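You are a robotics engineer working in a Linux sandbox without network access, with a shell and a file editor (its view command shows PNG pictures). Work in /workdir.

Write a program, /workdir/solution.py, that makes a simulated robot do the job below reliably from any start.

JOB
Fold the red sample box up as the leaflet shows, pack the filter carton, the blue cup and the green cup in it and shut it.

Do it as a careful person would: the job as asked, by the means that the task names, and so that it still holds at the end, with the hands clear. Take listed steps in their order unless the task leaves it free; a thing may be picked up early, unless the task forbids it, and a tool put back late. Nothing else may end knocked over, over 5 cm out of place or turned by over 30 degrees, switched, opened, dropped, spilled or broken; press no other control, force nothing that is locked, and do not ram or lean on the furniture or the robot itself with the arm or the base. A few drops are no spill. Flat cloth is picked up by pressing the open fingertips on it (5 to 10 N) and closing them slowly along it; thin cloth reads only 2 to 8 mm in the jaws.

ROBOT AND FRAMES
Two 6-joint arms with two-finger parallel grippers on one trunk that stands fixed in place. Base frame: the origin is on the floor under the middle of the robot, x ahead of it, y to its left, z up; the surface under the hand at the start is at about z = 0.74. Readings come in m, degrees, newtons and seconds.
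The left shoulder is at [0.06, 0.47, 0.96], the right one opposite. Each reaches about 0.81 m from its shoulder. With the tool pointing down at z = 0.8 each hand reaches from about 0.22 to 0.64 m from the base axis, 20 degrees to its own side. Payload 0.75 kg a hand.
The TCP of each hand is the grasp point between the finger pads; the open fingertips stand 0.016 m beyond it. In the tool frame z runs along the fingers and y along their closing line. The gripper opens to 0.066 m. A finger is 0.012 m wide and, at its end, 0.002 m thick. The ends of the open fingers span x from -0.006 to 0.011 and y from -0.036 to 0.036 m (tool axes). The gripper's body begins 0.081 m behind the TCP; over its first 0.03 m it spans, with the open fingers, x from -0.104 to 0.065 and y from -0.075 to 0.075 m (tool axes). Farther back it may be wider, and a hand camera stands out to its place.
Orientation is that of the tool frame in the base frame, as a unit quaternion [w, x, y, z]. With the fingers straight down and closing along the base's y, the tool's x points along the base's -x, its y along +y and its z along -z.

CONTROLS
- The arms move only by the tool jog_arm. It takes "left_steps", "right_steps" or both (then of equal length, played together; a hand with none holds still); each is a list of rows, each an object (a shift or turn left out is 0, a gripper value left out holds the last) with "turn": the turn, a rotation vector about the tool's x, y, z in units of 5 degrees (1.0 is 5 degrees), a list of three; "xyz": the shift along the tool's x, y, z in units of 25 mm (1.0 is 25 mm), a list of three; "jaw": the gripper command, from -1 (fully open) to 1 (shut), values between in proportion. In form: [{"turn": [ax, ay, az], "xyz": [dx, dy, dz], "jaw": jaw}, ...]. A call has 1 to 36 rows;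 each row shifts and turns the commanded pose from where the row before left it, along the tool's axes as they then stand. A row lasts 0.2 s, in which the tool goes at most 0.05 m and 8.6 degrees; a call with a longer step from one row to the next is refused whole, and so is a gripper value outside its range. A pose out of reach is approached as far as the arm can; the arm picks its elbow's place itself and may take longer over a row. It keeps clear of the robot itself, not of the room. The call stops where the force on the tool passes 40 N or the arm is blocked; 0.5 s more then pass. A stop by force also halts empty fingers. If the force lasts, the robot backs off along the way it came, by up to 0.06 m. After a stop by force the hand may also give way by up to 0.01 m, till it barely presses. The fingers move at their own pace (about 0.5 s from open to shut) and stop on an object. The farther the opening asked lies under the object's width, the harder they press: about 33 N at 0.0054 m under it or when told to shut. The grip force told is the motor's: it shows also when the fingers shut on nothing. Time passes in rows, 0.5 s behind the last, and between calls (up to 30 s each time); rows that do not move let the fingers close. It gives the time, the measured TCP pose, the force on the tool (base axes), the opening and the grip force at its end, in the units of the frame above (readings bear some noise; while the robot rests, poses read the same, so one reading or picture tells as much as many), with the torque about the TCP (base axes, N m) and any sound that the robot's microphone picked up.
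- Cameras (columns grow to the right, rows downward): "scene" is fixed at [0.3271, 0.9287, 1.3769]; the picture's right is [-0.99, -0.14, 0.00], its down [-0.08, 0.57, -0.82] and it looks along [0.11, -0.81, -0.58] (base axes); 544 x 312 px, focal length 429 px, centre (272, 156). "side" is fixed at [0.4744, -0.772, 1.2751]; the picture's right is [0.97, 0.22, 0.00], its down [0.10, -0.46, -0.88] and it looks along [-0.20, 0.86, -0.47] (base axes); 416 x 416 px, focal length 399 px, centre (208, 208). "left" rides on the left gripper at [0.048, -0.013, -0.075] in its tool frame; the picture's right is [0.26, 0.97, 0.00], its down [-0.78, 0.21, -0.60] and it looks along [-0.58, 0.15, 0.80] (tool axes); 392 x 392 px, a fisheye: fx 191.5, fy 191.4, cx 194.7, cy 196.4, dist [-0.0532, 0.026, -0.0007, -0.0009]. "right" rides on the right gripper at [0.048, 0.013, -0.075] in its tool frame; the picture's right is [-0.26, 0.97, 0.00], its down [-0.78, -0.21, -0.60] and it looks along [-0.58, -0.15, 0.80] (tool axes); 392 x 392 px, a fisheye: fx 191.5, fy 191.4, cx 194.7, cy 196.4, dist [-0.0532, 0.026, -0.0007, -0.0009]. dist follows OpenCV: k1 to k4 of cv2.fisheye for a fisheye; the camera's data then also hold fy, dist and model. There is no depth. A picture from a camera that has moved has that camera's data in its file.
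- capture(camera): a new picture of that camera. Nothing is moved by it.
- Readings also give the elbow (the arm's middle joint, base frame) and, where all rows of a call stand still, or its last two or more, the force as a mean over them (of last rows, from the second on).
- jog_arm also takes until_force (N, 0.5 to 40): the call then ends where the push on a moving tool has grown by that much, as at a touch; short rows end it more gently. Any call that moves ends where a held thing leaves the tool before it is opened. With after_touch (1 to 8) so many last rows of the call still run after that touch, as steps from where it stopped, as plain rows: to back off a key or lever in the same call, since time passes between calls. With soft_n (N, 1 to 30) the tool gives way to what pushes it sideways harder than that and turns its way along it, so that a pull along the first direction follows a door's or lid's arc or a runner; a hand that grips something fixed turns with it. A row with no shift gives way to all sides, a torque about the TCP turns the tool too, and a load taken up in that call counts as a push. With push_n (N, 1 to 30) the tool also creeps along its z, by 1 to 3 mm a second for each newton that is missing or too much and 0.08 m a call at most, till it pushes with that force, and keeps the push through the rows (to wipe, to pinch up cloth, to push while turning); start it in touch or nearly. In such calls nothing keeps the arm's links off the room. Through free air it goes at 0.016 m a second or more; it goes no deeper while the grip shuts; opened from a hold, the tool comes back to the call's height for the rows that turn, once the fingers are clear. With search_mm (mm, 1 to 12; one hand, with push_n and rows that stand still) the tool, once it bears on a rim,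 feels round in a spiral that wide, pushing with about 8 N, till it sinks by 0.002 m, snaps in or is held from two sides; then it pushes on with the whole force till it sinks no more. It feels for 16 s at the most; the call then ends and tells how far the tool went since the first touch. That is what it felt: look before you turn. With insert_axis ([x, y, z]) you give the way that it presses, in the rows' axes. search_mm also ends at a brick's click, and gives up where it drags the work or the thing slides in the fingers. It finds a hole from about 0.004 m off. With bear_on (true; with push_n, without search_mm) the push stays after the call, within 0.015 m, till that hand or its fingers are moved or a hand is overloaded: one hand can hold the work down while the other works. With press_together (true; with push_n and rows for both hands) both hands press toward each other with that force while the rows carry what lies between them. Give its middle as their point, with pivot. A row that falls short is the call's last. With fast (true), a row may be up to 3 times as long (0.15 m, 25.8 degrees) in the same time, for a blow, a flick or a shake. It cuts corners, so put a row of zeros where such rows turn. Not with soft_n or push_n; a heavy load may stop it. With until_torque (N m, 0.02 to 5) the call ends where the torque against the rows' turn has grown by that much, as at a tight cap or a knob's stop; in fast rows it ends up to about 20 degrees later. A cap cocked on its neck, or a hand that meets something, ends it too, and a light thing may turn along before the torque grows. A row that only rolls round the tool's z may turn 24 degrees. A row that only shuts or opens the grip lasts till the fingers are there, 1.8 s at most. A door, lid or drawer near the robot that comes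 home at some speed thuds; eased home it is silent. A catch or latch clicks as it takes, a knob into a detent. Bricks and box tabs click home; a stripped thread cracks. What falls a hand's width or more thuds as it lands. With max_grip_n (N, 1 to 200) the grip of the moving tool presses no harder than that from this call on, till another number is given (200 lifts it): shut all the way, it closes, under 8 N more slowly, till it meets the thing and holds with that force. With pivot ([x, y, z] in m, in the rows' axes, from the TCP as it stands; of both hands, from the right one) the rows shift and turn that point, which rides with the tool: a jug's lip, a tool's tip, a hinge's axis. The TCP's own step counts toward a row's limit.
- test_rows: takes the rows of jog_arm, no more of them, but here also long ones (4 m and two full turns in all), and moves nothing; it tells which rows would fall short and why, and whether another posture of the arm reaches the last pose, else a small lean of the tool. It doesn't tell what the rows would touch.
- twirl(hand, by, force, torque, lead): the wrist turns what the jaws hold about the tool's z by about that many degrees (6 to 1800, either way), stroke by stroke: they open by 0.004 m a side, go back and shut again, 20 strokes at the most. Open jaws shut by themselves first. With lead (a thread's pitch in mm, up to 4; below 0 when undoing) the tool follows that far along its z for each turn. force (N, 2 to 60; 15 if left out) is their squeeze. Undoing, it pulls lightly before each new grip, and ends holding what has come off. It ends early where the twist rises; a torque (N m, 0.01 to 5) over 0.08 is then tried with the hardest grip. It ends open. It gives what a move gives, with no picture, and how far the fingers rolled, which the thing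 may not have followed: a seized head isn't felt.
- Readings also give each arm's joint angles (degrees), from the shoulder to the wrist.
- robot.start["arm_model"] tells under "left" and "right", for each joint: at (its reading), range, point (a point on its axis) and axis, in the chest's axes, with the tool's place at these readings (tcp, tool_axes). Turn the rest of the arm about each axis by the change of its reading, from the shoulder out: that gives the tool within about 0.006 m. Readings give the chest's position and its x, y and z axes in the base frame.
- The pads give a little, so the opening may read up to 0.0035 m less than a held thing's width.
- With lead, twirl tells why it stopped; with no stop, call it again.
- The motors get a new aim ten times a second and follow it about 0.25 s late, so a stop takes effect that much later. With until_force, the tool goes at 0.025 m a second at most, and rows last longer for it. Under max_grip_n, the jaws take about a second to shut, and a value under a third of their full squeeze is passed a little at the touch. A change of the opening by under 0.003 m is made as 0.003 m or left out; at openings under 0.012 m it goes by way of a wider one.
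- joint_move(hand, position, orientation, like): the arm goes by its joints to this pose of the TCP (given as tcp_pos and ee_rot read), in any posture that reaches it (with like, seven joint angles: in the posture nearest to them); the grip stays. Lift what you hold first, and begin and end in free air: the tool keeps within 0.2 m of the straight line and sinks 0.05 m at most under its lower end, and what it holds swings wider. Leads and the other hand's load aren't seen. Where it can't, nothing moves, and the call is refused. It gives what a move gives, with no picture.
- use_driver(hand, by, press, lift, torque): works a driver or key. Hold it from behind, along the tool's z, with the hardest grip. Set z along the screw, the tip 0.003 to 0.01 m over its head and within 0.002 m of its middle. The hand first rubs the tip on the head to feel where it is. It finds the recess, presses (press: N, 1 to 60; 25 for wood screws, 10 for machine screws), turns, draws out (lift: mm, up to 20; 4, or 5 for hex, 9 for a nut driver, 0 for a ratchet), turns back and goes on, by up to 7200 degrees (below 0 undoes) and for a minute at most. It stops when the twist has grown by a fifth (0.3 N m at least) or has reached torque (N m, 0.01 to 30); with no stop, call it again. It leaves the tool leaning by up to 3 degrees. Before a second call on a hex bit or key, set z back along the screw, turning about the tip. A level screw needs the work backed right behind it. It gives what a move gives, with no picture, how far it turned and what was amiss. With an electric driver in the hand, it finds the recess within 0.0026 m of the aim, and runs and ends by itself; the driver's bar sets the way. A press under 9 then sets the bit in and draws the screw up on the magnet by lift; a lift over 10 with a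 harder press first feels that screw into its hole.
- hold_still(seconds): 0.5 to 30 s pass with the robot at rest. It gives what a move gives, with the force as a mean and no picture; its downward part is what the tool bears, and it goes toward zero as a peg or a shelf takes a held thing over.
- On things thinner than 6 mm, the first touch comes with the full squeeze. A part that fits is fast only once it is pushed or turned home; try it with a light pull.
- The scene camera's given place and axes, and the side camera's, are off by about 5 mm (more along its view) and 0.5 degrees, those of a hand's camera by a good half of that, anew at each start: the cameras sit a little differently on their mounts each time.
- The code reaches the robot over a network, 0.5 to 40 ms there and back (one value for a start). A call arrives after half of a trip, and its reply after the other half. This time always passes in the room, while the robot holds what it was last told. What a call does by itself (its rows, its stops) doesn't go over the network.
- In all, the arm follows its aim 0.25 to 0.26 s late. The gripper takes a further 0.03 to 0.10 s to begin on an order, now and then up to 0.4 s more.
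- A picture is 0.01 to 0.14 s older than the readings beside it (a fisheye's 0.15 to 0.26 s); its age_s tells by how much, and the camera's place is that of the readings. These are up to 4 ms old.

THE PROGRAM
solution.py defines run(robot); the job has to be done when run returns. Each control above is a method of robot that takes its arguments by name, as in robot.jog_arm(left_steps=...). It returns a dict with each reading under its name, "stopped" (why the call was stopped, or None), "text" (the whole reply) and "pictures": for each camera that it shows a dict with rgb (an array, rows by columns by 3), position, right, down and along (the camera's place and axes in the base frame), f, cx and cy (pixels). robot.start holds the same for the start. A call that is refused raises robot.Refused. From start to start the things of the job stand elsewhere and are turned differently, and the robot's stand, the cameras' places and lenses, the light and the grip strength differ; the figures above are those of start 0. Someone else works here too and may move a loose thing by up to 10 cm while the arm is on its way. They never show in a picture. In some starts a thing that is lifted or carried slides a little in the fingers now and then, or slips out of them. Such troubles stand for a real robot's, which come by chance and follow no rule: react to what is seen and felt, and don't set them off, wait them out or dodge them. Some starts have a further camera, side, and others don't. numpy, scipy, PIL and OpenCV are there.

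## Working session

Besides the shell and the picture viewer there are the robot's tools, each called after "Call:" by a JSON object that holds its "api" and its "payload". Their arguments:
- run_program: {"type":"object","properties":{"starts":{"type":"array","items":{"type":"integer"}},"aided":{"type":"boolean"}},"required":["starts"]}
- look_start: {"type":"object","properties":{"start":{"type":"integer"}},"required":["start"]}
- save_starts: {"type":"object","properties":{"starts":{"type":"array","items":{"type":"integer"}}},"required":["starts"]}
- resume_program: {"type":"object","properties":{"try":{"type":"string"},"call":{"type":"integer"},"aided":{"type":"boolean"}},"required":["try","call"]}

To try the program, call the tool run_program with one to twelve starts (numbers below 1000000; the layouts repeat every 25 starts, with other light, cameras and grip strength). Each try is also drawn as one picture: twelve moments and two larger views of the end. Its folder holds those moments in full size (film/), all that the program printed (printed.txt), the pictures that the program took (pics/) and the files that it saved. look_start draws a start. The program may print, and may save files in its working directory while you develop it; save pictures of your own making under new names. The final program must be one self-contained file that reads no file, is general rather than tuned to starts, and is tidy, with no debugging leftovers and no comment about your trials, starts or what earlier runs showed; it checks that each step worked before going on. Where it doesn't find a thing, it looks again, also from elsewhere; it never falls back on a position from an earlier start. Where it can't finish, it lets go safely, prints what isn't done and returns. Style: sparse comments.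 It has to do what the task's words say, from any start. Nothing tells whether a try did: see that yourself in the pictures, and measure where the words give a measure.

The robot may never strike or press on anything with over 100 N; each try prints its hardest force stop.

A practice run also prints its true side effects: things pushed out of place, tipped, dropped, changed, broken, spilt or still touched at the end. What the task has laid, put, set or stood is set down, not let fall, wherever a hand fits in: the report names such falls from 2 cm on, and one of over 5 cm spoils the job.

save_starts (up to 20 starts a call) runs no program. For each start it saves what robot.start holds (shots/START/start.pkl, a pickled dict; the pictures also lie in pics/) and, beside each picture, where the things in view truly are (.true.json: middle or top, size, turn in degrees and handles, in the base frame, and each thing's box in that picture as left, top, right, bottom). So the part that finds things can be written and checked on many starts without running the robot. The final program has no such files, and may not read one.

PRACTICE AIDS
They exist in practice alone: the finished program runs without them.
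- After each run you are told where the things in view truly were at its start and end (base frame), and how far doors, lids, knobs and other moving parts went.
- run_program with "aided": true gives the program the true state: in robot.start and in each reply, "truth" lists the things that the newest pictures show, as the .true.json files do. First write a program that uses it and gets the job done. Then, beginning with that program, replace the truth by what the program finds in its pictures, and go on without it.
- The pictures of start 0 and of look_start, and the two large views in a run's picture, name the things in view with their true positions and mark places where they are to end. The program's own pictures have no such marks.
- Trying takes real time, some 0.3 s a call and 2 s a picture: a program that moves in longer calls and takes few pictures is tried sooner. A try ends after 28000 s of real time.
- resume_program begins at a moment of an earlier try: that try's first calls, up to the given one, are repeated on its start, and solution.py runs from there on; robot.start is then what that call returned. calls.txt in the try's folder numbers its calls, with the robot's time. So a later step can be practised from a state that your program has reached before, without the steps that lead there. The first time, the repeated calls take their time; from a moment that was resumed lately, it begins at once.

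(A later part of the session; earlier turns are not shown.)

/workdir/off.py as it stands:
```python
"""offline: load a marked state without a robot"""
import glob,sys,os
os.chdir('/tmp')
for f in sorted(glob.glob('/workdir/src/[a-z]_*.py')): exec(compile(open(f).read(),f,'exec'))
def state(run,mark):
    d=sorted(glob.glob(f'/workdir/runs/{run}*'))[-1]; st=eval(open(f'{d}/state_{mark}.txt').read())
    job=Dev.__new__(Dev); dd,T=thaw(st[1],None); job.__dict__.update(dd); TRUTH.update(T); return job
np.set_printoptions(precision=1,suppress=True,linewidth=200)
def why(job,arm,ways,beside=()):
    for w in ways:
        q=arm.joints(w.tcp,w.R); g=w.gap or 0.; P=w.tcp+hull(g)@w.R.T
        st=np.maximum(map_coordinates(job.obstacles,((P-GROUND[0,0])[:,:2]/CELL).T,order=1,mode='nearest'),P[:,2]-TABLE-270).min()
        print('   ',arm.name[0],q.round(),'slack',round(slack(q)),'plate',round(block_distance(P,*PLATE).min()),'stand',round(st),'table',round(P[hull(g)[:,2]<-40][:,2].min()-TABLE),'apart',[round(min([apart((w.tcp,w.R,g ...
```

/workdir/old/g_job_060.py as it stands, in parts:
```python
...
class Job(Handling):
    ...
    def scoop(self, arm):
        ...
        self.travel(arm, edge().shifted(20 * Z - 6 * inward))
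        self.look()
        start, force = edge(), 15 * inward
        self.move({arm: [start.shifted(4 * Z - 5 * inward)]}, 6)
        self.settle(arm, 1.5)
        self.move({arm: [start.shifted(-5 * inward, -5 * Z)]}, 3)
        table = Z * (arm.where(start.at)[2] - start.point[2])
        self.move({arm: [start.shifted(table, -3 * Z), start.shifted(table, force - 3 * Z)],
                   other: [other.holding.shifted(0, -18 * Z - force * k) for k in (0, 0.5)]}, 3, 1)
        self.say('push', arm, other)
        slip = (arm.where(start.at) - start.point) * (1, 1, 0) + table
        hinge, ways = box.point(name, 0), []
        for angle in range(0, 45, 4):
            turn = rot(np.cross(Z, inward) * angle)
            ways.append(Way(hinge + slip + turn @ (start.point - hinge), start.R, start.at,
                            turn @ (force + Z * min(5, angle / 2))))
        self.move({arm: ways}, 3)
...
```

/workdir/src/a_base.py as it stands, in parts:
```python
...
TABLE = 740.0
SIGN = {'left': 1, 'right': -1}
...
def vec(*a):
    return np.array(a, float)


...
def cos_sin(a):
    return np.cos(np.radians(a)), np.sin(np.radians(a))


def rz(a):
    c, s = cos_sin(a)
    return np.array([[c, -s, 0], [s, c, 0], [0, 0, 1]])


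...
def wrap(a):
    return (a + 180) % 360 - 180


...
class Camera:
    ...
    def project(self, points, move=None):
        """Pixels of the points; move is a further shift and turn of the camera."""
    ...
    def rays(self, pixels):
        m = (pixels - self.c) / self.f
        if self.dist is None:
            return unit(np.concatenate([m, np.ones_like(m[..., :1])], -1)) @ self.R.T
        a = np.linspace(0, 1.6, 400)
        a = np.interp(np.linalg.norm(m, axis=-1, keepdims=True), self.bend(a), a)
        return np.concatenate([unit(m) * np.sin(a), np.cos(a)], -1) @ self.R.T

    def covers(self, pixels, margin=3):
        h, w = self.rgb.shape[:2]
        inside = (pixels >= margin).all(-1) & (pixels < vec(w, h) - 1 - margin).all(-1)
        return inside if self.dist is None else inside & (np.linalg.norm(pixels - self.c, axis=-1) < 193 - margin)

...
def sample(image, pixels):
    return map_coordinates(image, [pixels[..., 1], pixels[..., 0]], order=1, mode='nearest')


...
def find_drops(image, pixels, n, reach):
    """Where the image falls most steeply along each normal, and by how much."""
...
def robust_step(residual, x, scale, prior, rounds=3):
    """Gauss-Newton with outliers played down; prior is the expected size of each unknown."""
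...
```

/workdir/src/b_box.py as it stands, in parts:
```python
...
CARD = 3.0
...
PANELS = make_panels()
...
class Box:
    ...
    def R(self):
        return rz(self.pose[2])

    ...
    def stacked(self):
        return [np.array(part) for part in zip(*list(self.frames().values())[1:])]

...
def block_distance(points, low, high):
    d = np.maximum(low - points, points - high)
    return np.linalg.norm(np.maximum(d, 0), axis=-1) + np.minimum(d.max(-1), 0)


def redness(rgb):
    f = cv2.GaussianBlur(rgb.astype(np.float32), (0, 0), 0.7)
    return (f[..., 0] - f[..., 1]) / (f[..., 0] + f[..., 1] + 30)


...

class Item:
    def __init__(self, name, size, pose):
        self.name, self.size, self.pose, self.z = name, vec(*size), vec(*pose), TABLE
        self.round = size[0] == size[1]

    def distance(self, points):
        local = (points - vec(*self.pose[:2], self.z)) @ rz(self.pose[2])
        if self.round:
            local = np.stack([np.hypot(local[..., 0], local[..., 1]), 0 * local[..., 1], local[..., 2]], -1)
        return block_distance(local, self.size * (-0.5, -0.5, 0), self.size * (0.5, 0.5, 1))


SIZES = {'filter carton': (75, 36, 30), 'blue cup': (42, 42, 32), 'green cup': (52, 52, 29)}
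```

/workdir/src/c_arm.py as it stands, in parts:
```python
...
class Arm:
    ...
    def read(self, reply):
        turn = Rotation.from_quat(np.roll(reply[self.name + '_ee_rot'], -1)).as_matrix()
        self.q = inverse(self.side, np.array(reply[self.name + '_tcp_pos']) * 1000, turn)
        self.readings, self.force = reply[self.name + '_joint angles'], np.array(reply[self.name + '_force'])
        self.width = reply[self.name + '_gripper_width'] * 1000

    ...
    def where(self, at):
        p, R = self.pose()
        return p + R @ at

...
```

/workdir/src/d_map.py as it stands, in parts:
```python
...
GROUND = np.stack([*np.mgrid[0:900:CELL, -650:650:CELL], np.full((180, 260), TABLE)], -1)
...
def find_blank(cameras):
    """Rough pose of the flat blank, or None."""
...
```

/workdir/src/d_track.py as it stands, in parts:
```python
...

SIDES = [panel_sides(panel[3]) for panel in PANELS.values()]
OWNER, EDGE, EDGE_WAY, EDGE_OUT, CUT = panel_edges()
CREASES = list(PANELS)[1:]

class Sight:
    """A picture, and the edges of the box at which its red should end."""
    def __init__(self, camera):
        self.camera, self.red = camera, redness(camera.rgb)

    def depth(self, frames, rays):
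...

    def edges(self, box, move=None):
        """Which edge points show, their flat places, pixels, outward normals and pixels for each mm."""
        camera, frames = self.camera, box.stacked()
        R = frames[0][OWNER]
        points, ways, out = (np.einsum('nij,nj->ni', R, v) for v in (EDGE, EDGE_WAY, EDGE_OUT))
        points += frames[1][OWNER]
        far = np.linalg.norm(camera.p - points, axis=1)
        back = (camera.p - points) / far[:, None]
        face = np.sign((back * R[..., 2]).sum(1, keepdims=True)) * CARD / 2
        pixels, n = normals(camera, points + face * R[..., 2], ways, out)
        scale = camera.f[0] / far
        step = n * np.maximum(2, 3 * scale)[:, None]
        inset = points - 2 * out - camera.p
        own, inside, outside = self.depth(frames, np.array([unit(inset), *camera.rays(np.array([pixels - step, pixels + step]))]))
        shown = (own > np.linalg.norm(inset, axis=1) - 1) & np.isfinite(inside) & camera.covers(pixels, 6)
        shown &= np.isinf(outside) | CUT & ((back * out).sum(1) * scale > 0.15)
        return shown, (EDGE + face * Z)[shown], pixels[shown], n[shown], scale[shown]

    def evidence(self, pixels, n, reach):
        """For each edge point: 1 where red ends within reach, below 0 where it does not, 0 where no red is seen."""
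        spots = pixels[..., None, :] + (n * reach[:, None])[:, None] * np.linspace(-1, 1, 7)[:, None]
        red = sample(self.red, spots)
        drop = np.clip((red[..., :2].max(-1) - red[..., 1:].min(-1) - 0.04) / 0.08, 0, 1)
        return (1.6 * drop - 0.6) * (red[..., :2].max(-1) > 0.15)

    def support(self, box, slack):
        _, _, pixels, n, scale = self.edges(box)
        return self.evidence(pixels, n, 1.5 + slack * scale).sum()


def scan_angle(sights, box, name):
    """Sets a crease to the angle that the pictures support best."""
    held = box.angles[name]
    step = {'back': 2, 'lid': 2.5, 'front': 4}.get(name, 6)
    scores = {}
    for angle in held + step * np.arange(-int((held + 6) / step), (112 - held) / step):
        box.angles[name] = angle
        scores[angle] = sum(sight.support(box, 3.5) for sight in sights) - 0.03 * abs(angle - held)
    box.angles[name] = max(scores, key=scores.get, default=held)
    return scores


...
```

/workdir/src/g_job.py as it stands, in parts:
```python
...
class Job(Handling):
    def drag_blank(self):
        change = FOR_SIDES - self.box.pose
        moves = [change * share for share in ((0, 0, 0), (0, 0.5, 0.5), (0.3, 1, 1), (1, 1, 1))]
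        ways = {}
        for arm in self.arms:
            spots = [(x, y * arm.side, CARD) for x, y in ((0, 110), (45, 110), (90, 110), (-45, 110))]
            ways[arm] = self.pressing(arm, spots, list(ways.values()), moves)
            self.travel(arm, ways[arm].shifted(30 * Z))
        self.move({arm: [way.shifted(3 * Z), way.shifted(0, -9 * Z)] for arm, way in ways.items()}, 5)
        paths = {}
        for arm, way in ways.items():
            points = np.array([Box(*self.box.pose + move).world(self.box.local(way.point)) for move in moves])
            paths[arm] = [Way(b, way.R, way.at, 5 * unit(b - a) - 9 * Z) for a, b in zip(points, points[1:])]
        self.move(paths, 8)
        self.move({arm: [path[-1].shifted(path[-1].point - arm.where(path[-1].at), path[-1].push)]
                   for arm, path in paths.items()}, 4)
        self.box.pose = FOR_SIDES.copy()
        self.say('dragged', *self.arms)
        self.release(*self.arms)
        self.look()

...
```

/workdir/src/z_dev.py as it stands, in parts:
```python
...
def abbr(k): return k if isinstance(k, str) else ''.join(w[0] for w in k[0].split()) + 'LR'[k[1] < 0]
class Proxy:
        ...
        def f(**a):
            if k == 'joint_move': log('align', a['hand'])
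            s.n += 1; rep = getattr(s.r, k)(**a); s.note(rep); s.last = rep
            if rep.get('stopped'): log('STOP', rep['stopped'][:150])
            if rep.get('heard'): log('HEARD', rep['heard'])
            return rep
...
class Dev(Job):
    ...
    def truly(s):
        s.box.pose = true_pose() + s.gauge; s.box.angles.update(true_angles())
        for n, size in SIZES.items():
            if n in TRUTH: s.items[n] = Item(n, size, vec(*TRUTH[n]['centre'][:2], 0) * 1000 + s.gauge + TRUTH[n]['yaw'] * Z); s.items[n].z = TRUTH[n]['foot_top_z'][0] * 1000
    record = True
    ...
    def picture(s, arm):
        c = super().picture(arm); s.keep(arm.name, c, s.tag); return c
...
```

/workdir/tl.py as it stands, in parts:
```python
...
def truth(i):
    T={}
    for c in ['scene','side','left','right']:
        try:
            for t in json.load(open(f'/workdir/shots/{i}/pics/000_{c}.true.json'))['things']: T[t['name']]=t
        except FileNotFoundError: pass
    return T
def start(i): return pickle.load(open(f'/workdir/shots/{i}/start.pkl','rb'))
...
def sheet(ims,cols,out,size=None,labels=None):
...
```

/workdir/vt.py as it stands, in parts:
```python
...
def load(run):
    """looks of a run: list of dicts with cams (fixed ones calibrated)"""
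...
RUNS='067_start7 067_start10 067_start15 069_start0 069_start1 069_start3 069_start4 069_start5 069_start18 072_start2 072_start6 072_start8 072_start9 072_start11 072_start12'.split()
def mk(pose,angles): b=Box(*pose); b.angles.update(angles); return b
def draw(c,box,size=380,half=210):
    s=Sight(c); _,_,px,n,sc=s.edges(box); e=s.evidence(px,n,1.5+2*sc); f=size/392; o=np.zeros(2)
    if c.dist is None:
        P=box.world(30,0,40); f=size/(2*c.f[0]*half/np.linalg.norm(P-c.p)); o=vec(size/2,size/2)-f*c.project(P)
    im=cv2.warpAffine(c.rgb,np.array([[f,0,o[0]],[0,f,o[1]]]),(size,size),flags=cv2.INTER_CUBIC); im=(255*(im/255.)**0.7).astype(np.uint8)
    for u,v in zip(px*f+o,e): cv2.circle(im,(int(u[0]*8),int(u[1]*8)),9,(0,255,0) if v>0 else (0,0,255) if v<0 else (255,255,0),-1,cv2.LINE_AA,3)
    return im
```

View /workdir/v/a.png

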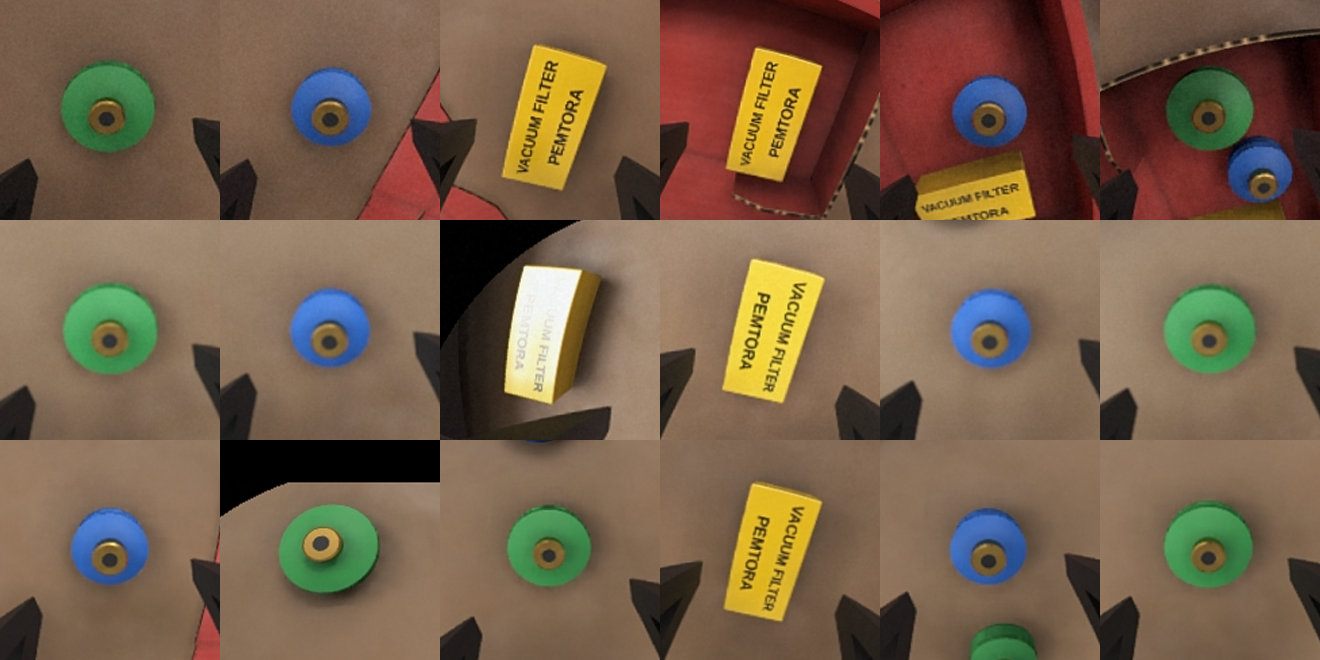

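```bash
cd /workdir; awk '/^\[(27|28|29|30|31|32|33|34)[0-9]\]/ || /STEP 5/' runs/069_start18/log.txt | cut -c1-130 | tail -22 | sed 's/aim[^]]*]//'; grep -n -E '^ *(19[0-9]|20[0-9]|21[0-9])\b' runs/069_start18/calls.txt | cut -c1-100 | awk 'NR<=24'
```

```text
[277] over l  err [0.4, 0.5, 1.2] F [-10.0, 19.0, 10.0] w 30.3 feL=-7 sL=139 beL=-7
[295] done feL=-0 sL=84 beL=-0
STEP 5 fold the right side
[312] pressed r  err [-1.6, -1.4, 0.5] F [-4.0, -5.0, 30.0] w 55.5 
[318] spanned r  err [-1.4, -0.3, 0.6] F [-3.0, -2.0, 31.0] w 48.9  box [0.0, -2.0, -1.0]
[319] prising r  err [-1.2, -0.3, 0.6] F [-9.0, -9.0, 27.0] w 48.9 sR=1 box [0.0, -2.0, -1.0]
[320] prising r  err [-1.3, -0.4, 0.7] F [-9.0, -8.0, 27.0] w 48.9 sR=2 box [0.0, -2.0, -1.0]
[320] prising r  err [-1.3, -0.2, 0.3] F [-7.0, -7.0, 25.0] w 48.9 sR=4 box [0.0, -2.0, -1.0]
[321] prising r  err [-1.4, -0.4, 0.2] F [-7.0, -8.0, 24.0] w 48.9 sR=7 box [0.0, -2.0, -1.0]
[322] prising r  err [-1.3, -0.2, 0.1] F [-8.0, -8.0, 25.0] w 48.6 sR=11 box [0.0, -2.0, -1.0]
[323] prising r  err [-1.3, -0.2, -0.4] F [-6.0, -6.0, 21.0] w 48.6 sR=16 box [0.0, -2.0, 0.0]
[324] prising r  err [-1.4, -1.4, -1.0] F [-6.0, -6.0, 21.0] w 46.2 sR=26 box [0.0, -2.0, 0.0]
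[326] prising r  err [-1.3, -1.9, -1.5] F [-5.0, -6.0, 19.0] w 45.3 sR=41 box [0.0, -2.0, 0.0]
[339] prised sR=15 wR=1
190:190 306.6 s capture
191:191 306.7 s capture
192:192 308.0 s jog_arm
193:193 308.9 s jog_arm
194:194 309.9 s jog_arm
195:195 310.8 s jog_arm
196:196 312.4 s jog_arm
197:197 318.3 s jog_arm
198:198 319.1 s jog_arm
199:199 319.8 s jog_arm
200:200 320.5 s jog_arm
201:201 321.3 s jog_arm
202:202 322.0 s jog_arm
203:203 322.7 s jog_arm
204:204 324.2 s jog_arm
205:205 325.8 s jog_arm
206:206 331.4 s hold_still
207:207 334.0 s jog_arm
208:208 334.8 s jog_arm
209:209 336.8 s jog_arm
210:210 338.3 s jog_arm
211:211 339.4 s hold_still
212:212 339.4 s capture
213:213 339.4 s capture
```

```bash
cd /workdir; cat > t42.py <<'E'
from vt import *
from tl import truth,start
def hues(rgb):
    r,g,b=cv2.GaussianBlur(rgb.astype(np.float32),(0,0),0.7).transpose(2,0,1); s=r+g+b+40
    return {'filter carton':(np.minimum(r,1.15*g)-b)/s,'blue cup':(b-np.maximum(r,g))/s,'green cup':(g-np.maximum(r,b))/s}
S={n:{} for n in SIZES}; T={n:[] for n in SIZES}; BG={n:[] for n in SIZES}
def do(k,c,tr):
    H=hues(c.rgb)
    for n in SIZES:
        if n not in tr: continue
        P=vec(*tr[n]['centre'])*1000; u=c.project(P)
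        if not c.covers(u,15): continue
        r=int(c.f[0]*25/np.linalg.norm(P-c.p))+1; x,y=u.astype(int); w=H[n][max(y-r,0):y+r,max(x-r,0):x+r]
        if np.percentile(w,85)>0.03+0.1*(n[0]=='f'): S[n].setdefault(k,[]).append(np.percentile(w,85))
    u=c.project(GROUND[50:120:3,40:200:3]); ok=c.covers(u)&(sample(c.rgb.max(2),u)>70)
    if ok.sum()>100:
        for n in SIZES: T[n].append(np.percentile(sample(H[n],u[ok]),[50,85]))
    for n in SIZES: BG[n].append(np.sort(cv2.erode(H[n],np.ones((25,25))).ravel())[-1]) if c.dist is None else 0
for i in range(20):
    for k,p in start(i)['pictures'].items(): do(k,Camera(p),truth(i))
for run in RUNS[3:]:
    for g in load(run)[0]:
        if g['tag']=='item':
            for k,c in g['cams'].items():
                if k in SIGN: do('near',c,{g['unsure']:g['truth'][g['unsure']]})
np.set_printoptions(precision=2)
for n in SIZES:
    print(n,{k:np.percentile(v,[0,10,50,100]).round(2).tolist() for k,v in S[n].items()}); print('  table',np.percentile(T[n],[0,50,100],axis=0).T.tolist().__repr__()[:0],np.percentile(T[n],[0,50,100],axis=0).T.round(2).tolist(),'bg',np.percentile(BG[n],[50,90,100]))
E
python3 t42.py
```

```text
filter carton {'scene': [0.21, 0.25, 0.3, 0.34], 'left': [0.28, 0.3, 0.31, 0.35], 'side': [0.27, 0.28, 0.29, 0.32], 'right': [0.3, 0.3, 0.3, 0.3], 'near': [0.26, 0.34, 0.37, 0.38]}
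  table  [[0.03, 0.1, 0.12], [0.04, 0.11, 0.13]] bg [0.1  0.11 0.16]
blue cup {'scene': [0.15, 0.17, 0.19, 0.21], 'right': [0.12, 0.17, 0.19, 0.23], 'side': [0.14, 0.16, 0.18, 0.23], 'left': [0.15, 0.16, 0.17, 0.19], 'near': [0.18, 0.2, 0.21, 0.25]}
  table  [[-0.24, -0.13, -0.05], [-0.15, -0.11, 0.02]] bg [0.01 0.04 0.06]
green cup {'scene': [0.11, 0.13, 0.16, 0.21], 'right': [0.16, 0.16, 0.17, 0.2], 'side': [0.09, 0.13, 0.16, 0.21], 'left': [0.13, 0.14, 0.16, 0.18], 'near': [0.16, 0.17, 0.19, 0.21]}
  table  [[-0.16, -0.07, -0.03], [-0.09, -0.06, -0.01]] bg [0.06 0.07 0.08]
```

```bash
cd /workdir; cp -r src old/src_ctx8; python3 - <<'E'
import re
p='/workdir/src/b_box.py'; s=open(p).read()
i=s.index('class Item:')
s=s[:i].rstrip()+'\n'
open(p,'w').write(s)
open('/workdir/src/b_items.py','w').write('''

# ---------------------------------------------------------------- the things to pack

SIZES = {'filter carton': (75, 36, 30), 'blue cup': (42, 42, 32), 'green cup': (52, 52, 29)}
COMPASS = np.array(cos_sin(np.arange(0, 360, 15)))


class Item:
    def __init__(self, name):
        self.name, self.size, self.pose, self.error = name, vec(*SIZES[name]), None, np.inf
        self.round = self.size[0] == self.size[1]
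        if self.round:
            self.shape = np.vstack([np.c_[COMPASS.T / 2, np.full(24, z)] for z in (0, RIM_HEIGHT[name])]) * self.size
        else:
            self.shape = np.array(list(itertools.product((-0.5, 0, 0.5), (-0.5, 0.5), (0, 1)))) * self.size

    @property
    def place(self):
        return vec(*self.pose[:2], TABLE)

    def distance(self, points):
        if self.pose is None:
            return np.full(points.shape[:-1], np.inf)
        local = (points - self.place) @ rz(self.pose[2])
        if self.round:
            local = np.stack([np.hypot(local[..., 0], local[..., 1]), 0 * local[..., 1], local[..., 2]], -1)
        return block_distance(local, self.size * (-0.5, -0.5, 0), self.size * (0.5, 0.5, 1))

    def patches(self, camera):
        """For each patch of the item's colour, how far it reaches in every direction of the picture."""
        r, g, b = cv2.split(cv2.GaussianBlur(camera.rgb.astype(np.float32), (0, 0), 0.7))
        total = r + g + b + 40
        mask = {'filter carton': (np.minimum(r, 1.15 * g) - b > 0.19 * total) | (np.minimum(r, g) > 245),
                'blue cup': b - np.maximum(r, g) > 0.06 * total,
                'green cup': g - np.maximum(r, b) > 0.055 * total}[self.name]
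        mask = cv2.morphologyEx(np.uint8(mask), cv2.MORPH_CLOSE, np.ones((3, 3)))
        contours = cv2.findContours(mask, cv2.RETR_EXTERNAL, cv2.CHAIN_APPROX_SIMPLE)[0]
        return [(c[:, 0] @ COMPASS).max(0) + 0.3 for c in contours if cv2.contourArea(c) > 40]

    def fit(self, camera, reach, height):
        """The pose in which the item would cover a patch, and its likely error."""
        ray = camera.rays(COMPASS @ reach / 12)
        far = (height + self.shape[:, 2].mean() - camera.p[2]) / min(ray[2], -1e-3)
        x, y, _ = camera.p + far * ray
        if not (180 < x < 720 and -660 < y < 500):
            return np.inf, None
        pixel = far / camera.f[0]

        def residual(pose):
            outline = camera.project(self.shape @ rz(pose[2]).T + vec(x + pose[0], y + pose[1], height))
            return ((outline @ COMPASS).max(0) - reach) * pixel
        pose = min((vec(0, 0, yaw) for yaw in range(-90, 90, 15)), key=lambda pose: abs(residual(pose)).sum())
        for scale in (4, 2, 1):
            pose, _ = robust_step(residual, pose, scale, vec(50, 50, 500))
        share = (abs(residual(pose)) < 1.5 + pixel).mean()
        return (pixel / share ** 4 if share > 0.55 else np.inf), pose + (x, y, 0)

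    def locate(self, cameras, height=TABLE + 1):
        """Takes the pose from the picture that shows the item best, if any does."""
        fits = [self.fit(camera, reach, height) for camera in cameras for reach in self.patches(camera)]
        self.error, pose = min(fits, key=lambda fit: fit[0], default=(np.inf, None))
        if np.isfinite(self.error):
            self.pose = pose


RIM_HEIGHT = {'blue cup': 0.4, 'green cup': 0.4}
''')
E
cat > t43.py <<'E'
from vt import *
import collections
D=[]
for run in RUNS[3:]:
    for g in load(run)[0]:
        if g['tag']=='item':
            for k,c in g['cams'].items(): D.append((run,g['time'],k,c,g['unsure'],g['truth'][g['unsure']],g['gauge']))
for name in SIZES:
  for h in ((0.25,0.35,0.45,0.55) if name[0]!='f' else (0,)):
    RIM_HEIGHT[name]=h; out=collections.defaultdict(list)
    for run,t,k,c,n,tr,ga in D:
        if n!=name: continue
        it=Item(n); it.locate([c]); e=np.full(3,np.nan)
        if it.pose is not None: e=it.pose-vec(*tr['centre'][:2],0)*1000-ga-Z*tr['yaw']; e[2]=(e[2]+90)%180-90 if not it.round else 0
        out['hand' if k in SIGN else k].append([*e,it.error])
    for k,v in out.items():
        v=np.array(v); ok=np.isfinite(v[:,3]); print(name,h,k,ok.sum(),'/',len(v),'mean',v[ok,:3].mean(0),'sd',v[ok,:3].std(0),'max',abs(v[ok,:3]).max(0),'err',np.percentile(v[ok,3],[50,90,100]))
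E
python3 t43.py
```

```text
filter carton 0 hand 49 / 50 mean [ 0.5 -0.1  0.1] sd [1.8 0.7 0.5] max [4.9 2.  1.1] err [0.8 0.9 1.5]
filter carton 0 scene 37 / 50 mean [-0.5  0.   0.4] sd [ 4.3 11.1 16.2] max [16.9 39.7 81.3] err [ 4.5 22.5 27.6]/workdir/t43.py:17: RuntimeWarning: Mean of empty slice.
  v=np.array(v); ok=np.isfinite(v[:,3]); print(name,h,k,ok.sum(),'/',len(v),'mean',v[ok,:3].mean(0),'sd',v[ok,:3].std(0),'max',abs(v[ok,:3]).max(0),'err',np.percentile(v[ok,3],[50,90,100]))
numpy/_core/_methods.py:136: RuntimeWarning: invalid value encountered in divide
  ret = um.true_divide(
numpy/_core/_methods.py:222: RuntimeWarning: Degrees of freedom <= 0 for slice
  ret = _var(a, axis=axis, dtype=dtype, out=out, ddof=ddof,
numpy/_core/_methods.py:180: RuntimeWarning: invalid value encountered in divide
  arrmean = um.true_divide(arrmean, div, out=arrmean,
numpy/_core/_methods.py:211: RuntimeWarning: invalid value encountered in divide
  ret = um.true_divide(
Traceback (most recent call last):
  File "/workdir/t43.py", line 17, in <module>
    v=np.array(v); ok=np.isfinite(v[:,3]); print(name,h,k,ok.sum(),'/',len(v),'mean',v[ok,:3].mean(0),'sd',v[ok,:3].std(0),'max',abs(v[ok,:3]).max(0),'err',np.percentile(v[ok,3],[50,90,100]))
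                                                                                                                                 ~~~~~~~~~~~~~~~~~^^^
ValueError: zero-size array to reduction operation maximum which has no identity
```

```bash
cd /workdir; cat > t44.py <<'E'
from vt import *
from scipy.optimize import least_squares
D=[]
for run in RUNS[3:]:
    for g in load(run)[0]:
        for k,c in g['cams'].items():
            if g['tag']=='item' and k in SIGN or g['tag']=='drag_blank' : D.append((k,c,g['truth'],g['gauge']))
for name in ('blue cup','green cup'):
    it=Item(name); obs=[]
    for k,c,T,ga in D:
        tr=T[name]; P=vec(*tr['centre'][:2],tr['foot_top_z'][0])*1000+np.r_[ga[:2],0]; u=c.project(P+8*Z)
        if not c.covers(u,10): continue
        ps=[r for r in it.patches(c) if np.linalg.norm(COMPASS@r/12-u)<10]
        if ps: obs.append((k,c,P,ps[0]))
    def res(x,each=False):
        S=np.vstack([np.c_[COMPASS.T*r,np.full(24,z)] for r,z in ((x[0],0),(x[1],x[2]),(x[3],x[4]))]); out=[]
        for k,c,P,r in obs:
            d=((c.project(S+P)@COMPASS).max(0)-r)*np.linalg.norm(P-c.p)/c.f[0]; d-=(COMPASS@d/12)@COMPASS*0.8; out.append(d)
        return out if each else np.concatenate(out)
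    r=it.size[0]/2; f=least_squares(res,[r,r,8,10,20],loss='cauchy'); print(name,len(obs),f.x,np.median(abs(f.fun)))
    for kk in ('right','scene','side'): e=np.array([d for d,o in zip(res(f.x,True),obs) if o[0]==kk]); print(kk,len(e),e.mean().round(2) if len(e) else 0,e.std().round(2) if len(e) else 0)
E
python3 t44.py 2>&1 | tail -12
```

```text
blue cup 93 [21.7 22.1 15.7 11.8 20.1] 0.42288656539106806
right 73 0.23 1.78
scene 6 0.65 1.65
side 3 1.62 2.3
green cup 95 [26.1 26.2 14.5 16.1 15.2] 0.5672925885033397
right 75 0.17 1.45
scene 5 0.65 1.88
side 4 2.89 2.39
```

```bash
cd /workdir; python3 - <<'E'
p='/workdir/src/b_items.py'; s=open(p).read()
s=s.replace("(0, RIM_HEIGHT[name])","(0, 0.5)").replace("\n\nRIM_HEIGHT = {'blue cup': 0.4, 'green cup': 0.4}\n","").replace(".max(0) + 0.3 for",".max(0) for")
open(p,'w').write(s)
E
cat > t43.py <<'E'
from vt import *
import collections
from tl import sheet
D=[]
for run in RUNS[3:]:
    for g in load(run)[0]:
        if g['tag'] in ('item','drag_blank','pack','shut'):
            for k,c in g['cams'].items():
              for n in ([g['unsure']] if g['tag']=='item' else SIZES): D.append((run,g['time'],k+('' if g['tag']=='item' else '*'),c,n,g['truth'][n],g['gauge']))
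bad=[]
for name in SIZES:
    out=collections.defaultdict(list)
    for run,t,k,c,n,tr,ga in D:
        if n!=name: continue
        it=Item(n); it.locate([c]); e=np.full(3,np.nan)
        if it.pose is not None: e=it.pose-vec(*tr['centre'][:2],0)*1000-ga-Z*tr['yaw']; e[2]=(e[2]+90)%180-90 if not it.round else 0
        out['hand'+k[-1:].strip('t') if k.strip('*') in SIGN else k.strip('*')].append([*e,it.error])
        if k in SIGN and not abs(e).max()<3.5 or abs(e).max()>25: bad.append((run,round(t),k,n,e,it.error))
    for k,v in out.items():
        v=np.array(v); ok=np.isfinite(v[:,3])
        if ok.any(): print(name,k,ok.sum(),'/',len(v),'mean',v[ok,:3].mean(0),'sd',v[ok,:3].std(0),'max',abs(v[ok,:3]).max(0),'err',np.percentile(v[ok,3],[50,90,100]))
for b in bad[:30]: print(*b[:5],round(b[5],1))
E
python3 t43.py
```

```text
filter carton hand 49 / 50 mean [ 0.6 -0.2  0.1] sd [1.7 0.7 0.5] max [4.6 2.  1.2] err [0.8 0.9 1.8]
filter carton scene 55 / 134 mean [-0.9  1.2 -0.8] sd [ 4.9  9.6 16.5] max [18.  40.2 80.8] err [ 4.7 24.2 36.3]
filter carton hand* 18 / 168 mean [-0.1  5.  -1.7] sd [ 6.7  9.6 29.5] max [18.9 31.6 88.3] err [ 1.1 11.2 23.7]
filter carton side 22 / 84 mean [  1.3  -6.2 -11.3] sd [ 4.5 35.9 13.1] max [ 14.1 113.3  48.6] err [ 6.2 22.1 25.9]
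blue cup hand 48 / 48 mean [-0.1  0.1  0. ] sd [1.8 1.3 0. ] max [4.1 2.6 0. ] err [0.8 0.9 1.2]
blue cup scene 61 / 132 mean [-2.3 -2.7  0. ] sd [2.6 5.  0. ] max [ 8.9 10.5  0. ] err [ 4.   7.5 13.3]
blue cup hand* 60 / 168 mean [-0.8 -4.   0. ] sd [3.3 9.1 0. ] max [10.7 31.6  0. ] err [ 1.9  5.9 21.1]
blue cup side 24 / 84 mean [-0.8 -2.1  0. ] sd [ 2.2 11.8  0. ] max [ 4.8 33.7  0. ] err [ 4.3 13.3 27.9]
green cup hand 49 / 49 mean [-0.7 -0.1  0. ] sd [1.9 0.8 0. ] max [5.7 1.8 0. ] err [0.8 0.9 0.9]
green cup scene 56 / 133 mean [-3.1 -5.3  0. ] sd [2.5 3.3 0. ] max [ 8.4 11.6  0. ] err [ 4.5 11.1 18.5]
green cup hand* 40 / 168 mean [-1.2 -7.4  0. ] sd [3.2 9.5 0. ] max [ 8.9 33.9  0. ] err [ 1.9 21.2 27.5]
green cup side 17 / 84 mean [ 0.8 -9.2  0. ] sd [2.9 6.3 0. ] max [ 5.5 21.   0. ] err [15.6 27.2 33.9]
069_start0 168 scene* filter carton [  3.9   9.  -36.1] 17.7
069_start1 1076 side* filter carton [  14.1 -113.3   -4.5] 22.3
069_start1 1091 side* filter carton [  13.5 -112.4   -7.4] 22.2
069_start3 908 side* filter carton [ -0.4  24.7 -36. ] 10.2
069_start5 869 right* filter carton [-17.6  31.6  88.3] 23.5
069_start18 161 left filter carton [4.6 0.4 1. ] 1.8
069_start18 179 scene* filter carton [  3.1  24.1 -51.8] 11.0
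069_start18 888 left filter carton [ 3.8  1.4 -0.1] 0.8
072_start6 151 left filter carton [ 3.7 -0.2 -0.6] 0.8
072_start6 873 left filter carton [ 3.9  0.  -0.2] 0.8
072_start9 162 scene* filter carton [-11.5   2.8  35.4] 30.6
072_start9 979 scene* filter carton [-5.7 40.2 80.8] 36.3
072_start11 892 side* filter carton [ -2.4   8.6 -48.6] 9.6
072_start11 959 side* filter carton [  1.1  30.1 -27.2] 6.2
072_start12 122 left filter carton [nan nan nan] inf
072_start12 930 right* filter carton [-18.9  31.6 -88.2] 23.7
069_start0 120 right blue cup [-3.7 -1.2  0. ] 0.9
069_start0 905 right blue cup [-3.7 -1.3  0. ] 0.8
069_start1 164 left* blue cup [  0.4 -31.6   0. ] 12.2
069_start1 173 left* blue cup [ 10.7 -26.4   0. ] 12.3
069_start3 908 side* blue cup [ 0.9 33.7  0. ] 27.2
072_start2 170 left* blue cup [  1.2 -27.7   0. ] 2.9
072_start11 96 right blue cup [-3.9 -0.7  0. ] 0.8
072_start11 931 right blue cup [-4.1 -0.3  0. ] 0.8
069_start0 91 right green cup [-4.7 -0.6  0. ] 0.9
069_start0 944 right green cup [-4.1 -0.5  0. ] 0.8
072_start2 170 left* green cup [  5.2 -33.9   0. ] 13.3
072_start2 180 left* green cup [  6.4 -32.3   0. ] 22.1
072_start11 122 right green cup [-5.5 -0.8  0. ] 0.9
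072_start11 967 right green cup [-5.7 -0.2  0. ] 0.8
```

```bash
cd /workdir; python3 - <<'E'
p='/workdir/src/b_items.py'; s=open(p).read()
s=s.replace("""        if np.isfinite(self.error):
            self.pose = pose
""","""        if np.isfinite(self.error) and (self.pose is None or self.error < 2.5 or
                                        np.linalg.norm((pose - self.pose)[:2]) > 5 * self.error):
            self.pose = pose
""").replace("share > 0.55","share > 0.6")
open(p,'w').write(s)

p='/workdir/src/d_track.py'; s=open(p).read()
s=s.replace("""SIDES = [panel_sides""","""def panel_faces():
    \"\"\"Points spread over the flat panels: their panel's number and their place.\"\"\"
    points = np.mgrid[-160:272:20, -130:131:20].reshape(2, -1).T
    owner, index = np.nonzero([(points @ out.T < limit).all(1) for out, limit in SIDES])
    return owner, np.c_[points[index], np.full(len(index), CARD / 2)]


def folded(frames, owner, points):
    return np.einsum('nij,nj->ni', frames[0][owner], points) + frames[1][owner]


SIDES = [panel_sides""")
s=s.replace("CREASES = list(PANELS)[1:]","FACES, CREASES = panel_faces(), list(PANELS)[1:]")
s=s.replace("""        self.camera, self.red = camera, redness(camera.rgb)
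""","""        self.camera, self.red, light = camera, redness(camera.rgb), camera.rgb.max(2)
        self.vote = np.where(self.red > 0.15, 1.0, -1.0 * (light > 0.6 * np.percentile(light, 70)))

    def votes(self, points):
        \"\"\"1 where a point is seen as red, -1 where it is not, 0 where the dark robot may hide it.\"\"\"
        pixels = self.camera.project(points)
        return sample(self.vote, pixels) * self.camera.covers(pixels)
""")
s=s.replace("""        R = frames[0][OWNER]
        points, ways, out = (np.einsum('nij,nj->ni', R, v) for v in (EDGE, EDGE_WAY, EDGE_OUT))
        points += frames[1][OWNER]
""","""        R, points = frames[0][OWNER], folded(frames, OWNER, EDGE)
        ways, out = (np.einsum('nij,nj->ni', R, v) for v in (EDGE_WAY, EDGE_OUT))
""").replace("def edges(self, box, move=None)","def edges(self, box)")
i=s.index("def scan_angle")
s=s[:i]+'''def search_pose(sights, box, reach):
    """The pose within reach of the present one that lays most of the box on red."""
    points, pose = box.local(folded(box.stacked(), *FACES)), box.pose
    for span in (reach, reach / 4, reach / 16):
        steps = np.linspace(-1, 1, 13)
        shifts = pose[:2] + np.stack(np.meshgrid(steps, steps), -1).reshape(-1, 2) * span[:2]
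        yaws = pose[2] + steps * span[2]
        places = np.c_[shifts, np.full(len(shifts), TABLE)][:, None]
        scores = np.array([sum(sight.votes(places + points @ rz(yaw).T).sum(1) for sight in sights) for yaw in yaws])
        turn, shift = np.unravel_index(scores.argmax(), scores.shape)
        pose = np.r_[shifts[shift], yaws[turn]]
    return pose


def scan_angle(sights, box, name):
    """Sets a crease to the angle that the pictures support best."""
    held = box.angles[name]
    step = {'back': 2, 'lid': 2.5, 'front': 4}.get(name, 6)
    scores = {}
    for angle in held + step * np.arange(-int((held + 12) / step), (112 - held) / step):
        box.angles[name] = angle
        scores[angle] = sum(sight.support(box, 3.5) for sight in sights) - 0.03 * abs(angle - held)
    box.angles[name] = max(scores, key=scores.get, default=held)


def refine(sights, box, unsure, slacks):
    """Fits pose and unsure angles to the edges, the other angles and each camera being a little off as well.

    Returns how many edge points fit and how many do not."""
    pose, angles = box.pose.copy(), vec(*(box.angles[name] for name in CREASES))
    free = np.array([name in unsure for name in CREASES])
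    prior = np.r_[8, 8, 3, np.where(free, 5, 1.5),
                  np.ravel([np.repeat((0.6, 0.03) if s.camera.dist is None else (0.8, 0.3), 3) for s in sights])]
    x = np.zeros(len(prior))

    def set_box(shift, turns):
        box.pose, box.angles = pose + shift, dict(zip(PANELS, [0, *angles + turns]))
        return box.stacked()

    def residual(x):
        frames = set_box(x[:3], x[3:17])
        return np.concatenate([((sight.camera.project(folded(frames, owner, flat), move) - edge) * n).sum(1) / spread
                               for sight, move, (owner, flat, edge, n, spread) in zip(sights, x[17:].reshape(-1, 6), matches)])
    for slack in slacks:
        set_box(x[:3], x[3:17])
        matches, count = [], 0
        for sight in sights:
            shown, flat, pixels, n, scale = sight.edges(box)
            reach = np.minimum(1.5 + slack * scale, 25)
            edge, drop = find_drops(sight.red, pixels, n, reach)
            weight = sight.evidence(pixels, n, reach)
            good = (weight > 0) & (drop > 0.05)
            count += (weight != 0).sum()
            matches.append((OWNER[shown][good], flat[good], edge[good], n[good], (0.4 + 0.25 * slack * scale)[good]))
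        x, _ = robust_step(residual, x, 1, prior, 2)
    fits = (abs(residual(x)) < 2).sum()
    set_box(x[:3], x[3:17] * free)
    return fits, count - fits


def track(sights, box, unsure):
    refine(sights, box, unsure, (8, 4))
    for name in unsure:
        scan_angle(sights, box, name)
    return refine(sights, box, unsure, (4, 2, 1.5))


def follow(sights, box, unsure, guesses=({},)):
    """The box as the pictures show it, whether it has stayed or was moved; None if nothing fits.

    guesses are other angles to start from."""
    best, found = -np.inf, None
    for angles in guesses:
        stayed = copy.deepcopy(box)
        stayed.angles.update(angles)
        moved = copy.deepcopy(stayed)
        moved.pose = search_pose(sights, stayed, vec(130, 130, 45))
        for trial, bonus in ((stayed, 8), (moved, 0)):
            fits, misses = track(sights, trial, unsure)
            trial.fit = fits, misses
            if fits > max(40, 1.2 * misses) and fits - misses / 2 + bonus > best:
                best, found = fits - misses / 2 + bonus, trial
    return found
'''
open(p,'w').write(s)
E
cat > t45.py <<'E'
from vt import *
from tl import truth,start
for i in range(20):
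    T=truth(i)['red sample box']; tp=vec(T['centre'][0]*1000,T['centre'][1]*1000,wrap(T['yaw']+90)); o=[]
    for use in (('scene','side','left','right'),('scene','left','right')):
        C=[Camera(p) for k,p in start(i)['pictures'].items() if k in use]; t=time.time()
        o+=[(search_pose([Sight(c) for c in C],Box(380,-60,0),vec(220,280,80))-tp).round(),round(time.time()-t,1)]
    print(i,*o,(find_blank(C)-tp).round(),end=' | ' if i%2==0 else '\n')
E
python3 t45.py
```

```text
0 [ 2.  1. -2.] 0.9 [ 2. -2. -2.] 0.9 [ 3. -2. -2.] | 1 [-2.  3. -1.] 1.0 [5. 6. 1.] 0.9 [2. 6. 1.]
2 [8. 7. 1.] 1.0 [15.  7. -0.] 0.9 [12.  3.  1.] | 3 [3. 3. 1.] 0.9 [3. 3. 1.] 0.9 [2. 2. 1.]
4 [ 5. -7.  2.] 1.0 [-2. -7.  3.] 0.9 [ 0. -5.  2.] | 5 [ -0. -16.   0.] 1.0 [ -3. -16.   0.] 0.9 [-4. -8.  0.]
6 [ 2.  7. -0.] 1.0 [-8.  7. -1.] 1.0 [2. 4. 0.] | 7 [-1. -7.  0.] 1.1 [ 1. -9.  0.] 1.0 [  2. -14.  -1.]
8 [-14.   3.   3.] 1.0 [-14.   3.   3.] 0.9 [-3.  4.  2.] | 9 [11. -4.  1.] 1.0 [11. -4.  1.] 1.0 [ 4. -8.  1.]
10 [-3. -8. -2.] 1.0 [-3. -8. -2.] 0.9 [ 2. -6. -2.] | 11 [7. 2. 1.] 1.0 [ 9.  8. -0.] 1.0 [10.  8.  1.]
12 [ 8. -8.  4.] 1.0 [ -1. -11.  -0.] 0.9 [ -3. -18.   1.] | 13 [-5. -8.  1.] 1.0 [-5. -8.  1.] 1.0 [  7. -14.   0.]
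14 [-3.  6.  2.] 1.0 [-17.  -3.   2.] 0.9 [-12. -11.   3.] | 15 [ -4. -14.   0.] 1.0 [ -4. -14.   0.] 0.9 [-4. -5.  1.]
16 [13.  7.  2.] 1.0 [16.  7.  0.] 0.9 [10.  2.  0.] | 17 [ 8. -2.  1.] 1.0 [ 6. -2. -1.] 0.9 [ 33.   9. -11.]
18 [  5. -10.   0.] 1.0 [ 7. -5.  0.] 0.9 [9. 0. 0.] | 19 [ 5. -4. -0.] 1.0 [ 5. -4.  0.] 1.0 [12. -4. -2.]
```

```bash
cd /workdir; cat > t46.py <<'E'
from vt import *
from multiprocessing import Pool
USE=sys.argv[1].split(','); MODE=sys.argv[2]; NR=int(sys.argv[3])
def one(run):
    G,fix=load(run); out=[]; rng=np.random.default_rng(len(run)+int(run.split('t')[-1]))
    for g in G:
        if g['tag'] in ('item','error','ensure'): continue
        S=[Sight(c) for k,c in g['cams'].items() if k in USE]; b=mk(*g['belief']); t=time.time(); un=[u for u in g['unsure'] if u!='inner']
        if 'm' in MODE: a=rng.uniform(0,6.3); b.pose+=vec(np.cos(a),np.sin(a),0)*rng.uniform(5,100)+Z*rng.uniform(-25,25)
        if 'a' in MODE:
            if not un: continue
            n=un[-1]; b.angles[n]=0. if g['angles'][n]>25 else {'back':40,'front':52,'flap':65}.get(n,85. if n[0]!='side' else 18.)
        f=follow(S,b,un)
        if f is None: out.append(dict(run=run,time=g['time'],tag=g['tag'],e=None,un=un)); continue
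        e=f.pose-g['pose']; e[:2]=e[:2]@f.R[:2,:2]
        out.append(dict(run=run,time=g['time'],tag=g['tag'],e=e,ea={n:f.angles[n]-g['angles'].get(n,0) for n in un},un=un,fit=f.fit,t=time.time()-t))
    return out
if __name__=='__main__':
    with Pool(2) as p: O=sum(p.map(one,RUNS[::-1][:NR]),[])
    for o in O:
        if o['e'] is None: print('LOST',o['run'],round(o['time']),o['tag'])
    O=[o for o in O if o['e'] is not None]
    E=np.array([o['e'] for o in O]); F=np.array([o['fit'] for o in O]); print(len(O),'rms',np.sqrt((E**2).mean(0)),'med',np.median(abs(E),0),'t %.1f'%np.mean([o['t'] for o in O]),'share',np.percentile(F[:,0]/F.sum(1),[0,5,50])*100,'fits',np.percentile(F[:,0],[0,5,50]))
    for n in CREASES: a=np.array([o['ea'][n] for o in O if n in o['un']] or [0]); print(abbr(n),len(a),'%.1f %.1f %.0f'%(np.median(a),np.median(abs(a)),abs(a).max()),end=' | ')
    print()
    for o in O:
        bad={abbr(n):round(v) for n,v in o['ea'].items() if abs(v)>7}
        if abs(o['e']).max()>3.5 or bad: print(o['run'],round(o['time']),o['tag'],[abbr(u) for u in o['un']],o['e'],bad,*o['fit'])
E
export OMP_NUM_THREADS=1 OPENBLAS_NUM_THREADS=1; time python3 t46.py scene,left,right m 6
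```

```text
242 rms [1.  1.4 0.5] med [0.6 0.8 0.3] t 2.0 share [70.5 74.9 84.8] fits [189. 223. 303.]
front 6 0.0 0.8 3 | top 1 0.0 0.0 0 | inner 1 0.0 0.0 0 | back 60 0.4 1.0 7 | lid 18 1.0 2.9 9 | flap 18 0.2 1.4 6 | sL 37 -2.7 2.7 7 | feL 12 0.3 0.8 20 | beL 12 0.4 0.6 21 | wL 12 -0.9 1.7 19 | sR 36 -1.1 2.1 7 | feR 12 -0.4 0.6 94 | beR 12 -0.1 0.3 4 | wR 12 0.1 0.4 4 | 
072_start12 878 fold_wing ['back', 'wL'] [ 1.4 -0.5  0.7] {'wL': -19} 304 59
072_start11 490 clamp ['sR', 'beR'] [-0.2 -2.7 -0.2] {'sR': 7} 263 52
072_start9 424 clamp ['sL', 'feL'] [0.7 0.3 0.2] {'feL': 12} 249 31
072_start9 458 fold_ear ['feL'] [-0.3 -0.1  0.1] {'feL': -20} 318 42
072_start9 511 fold_ear ['beL'] [-0.4 -0.5 -0.5] {'beL': 17} 312 39
072_start9 761 raise_back ['back'] [-1.  -3.6  0.5] {} 344 72
072_start9 1146 shut ['back', 'lid'] [-4.1  1.2 -0.1] {} 199 59
072_start8 399 clamp ['sL', 'beL'] [ 1.5 -3.5  0.1] {} 269 24
072_start8 445 clamp ['sR', 'beR'] [ 1.6 -4.4  0.5] {} 261 39
072_start6 1070 shut ['back', 'lid'] [-0.4 -0.4 -0.2] {'lid': -9} 201 41
072_start2 397 clamp ['sL', 'feL'] [ 1.1 -5.6  0.4] {} 237 48
072_start2 480 fold_ear ['beL'] [ 0.3 -1.7  0.3] {'beL': 21} 321 55
072_start2 500 clamp ['sR', 'beR'] [ 1.5 -3.8  0.5] {} 264 46
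072_start2 549 clamp ['sR', 'feR'] [ 0.7 -0.7  0.7] {'feR': 94} 258 50
072_start2 714 clamp [] [ 0.8 -3.6  0.5] {} 372 69
real	4m4.447s
user	8m1.432s
sys	0m0.621s
```

```bash
cd /workdir; cat > t47.py <<'E'
from vt import *
from tl import sheet
USE=sys.argv[1].split(','); ims=[]; lab=[]
for a in sys.argv[2:]:
    run,t=a.split(':'); G,_=load(run); g=min([g for g in G if g['tag']!='item'],key=lambda g:abs(g['time']-float(t))); S=[Sight(c) for k,c in g['cams'].items() if k in USE]
    un=list(g['unsure']); f=follow(S,mk(*g['belief']),un); n=un[-1]; print(a,n,'true',g['angles'][n],'belief',g['belief'][1][n],'got',round(f.angles[n],1))
    b=copy.deepcopy(f)
    for k,s in zip([k for k in g['cams'] if k in USE],S):
        sc=[]
        for an in np.arange(-6,112,6): b.angles[n]=an; sc.append(s.support(b,3.5))
        print('  ',k,(np.array(sc)-min(sc)).round().astype(int)); ims.append(draw(s.camera,f,330)); lab.append(a+k)
sheet(ims,len(USE),'/workdir/v/a.png',labels=lab)
E
python3 t47.py scene,left,right 072_start9:458 072_start2:549 072_start6:1070
```

```text
072_start9:458 ('front ear', 1) true 86.3 belief 85.0 got 65.5
   scene [ 1  1  1  1  1  1  1  1  1  1  5  9 12  7  1  2  2  1  0  0]
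   right [0 0 0 0 0 0 0 0 0 0 0 0 0 0 0 0 0 0 0 0]
   left [ 0  8  4  2  2  2  1  0  1  2  2  6  6  5  6 13 13  6  2  4]
072_start2:549 ('front ear', -1) true -0.4 belief -0.4 got 92.1
   scene [0 0 0 0 0 1 1 2 3 2 2 2 2 3 4 6 8 8 6 6]
   right [ 6  6 10  8  5  3  3  8  8  1  1  0  3  4  5  6 10 11 12  9]
   left [4 4 3 2 2 2 2 3 3 3 3 4 3 5 3 5 2 0 1 2]
072_start6:1070 lid true 91.8 belief 90 got 83.0
   scene [24 33 14  0  3  6  8  6  7  6  5  5  7 33 38 66 47 36 34 36]
   right [ 0 11 18 10  7  3  5  5  5  6  7  8  8  9 12 14 21 17 15 17]
   left [ 6  6  6  5  3  2  1  2  3  7 13 17  8  0  1 11 16  9 12 13]
```

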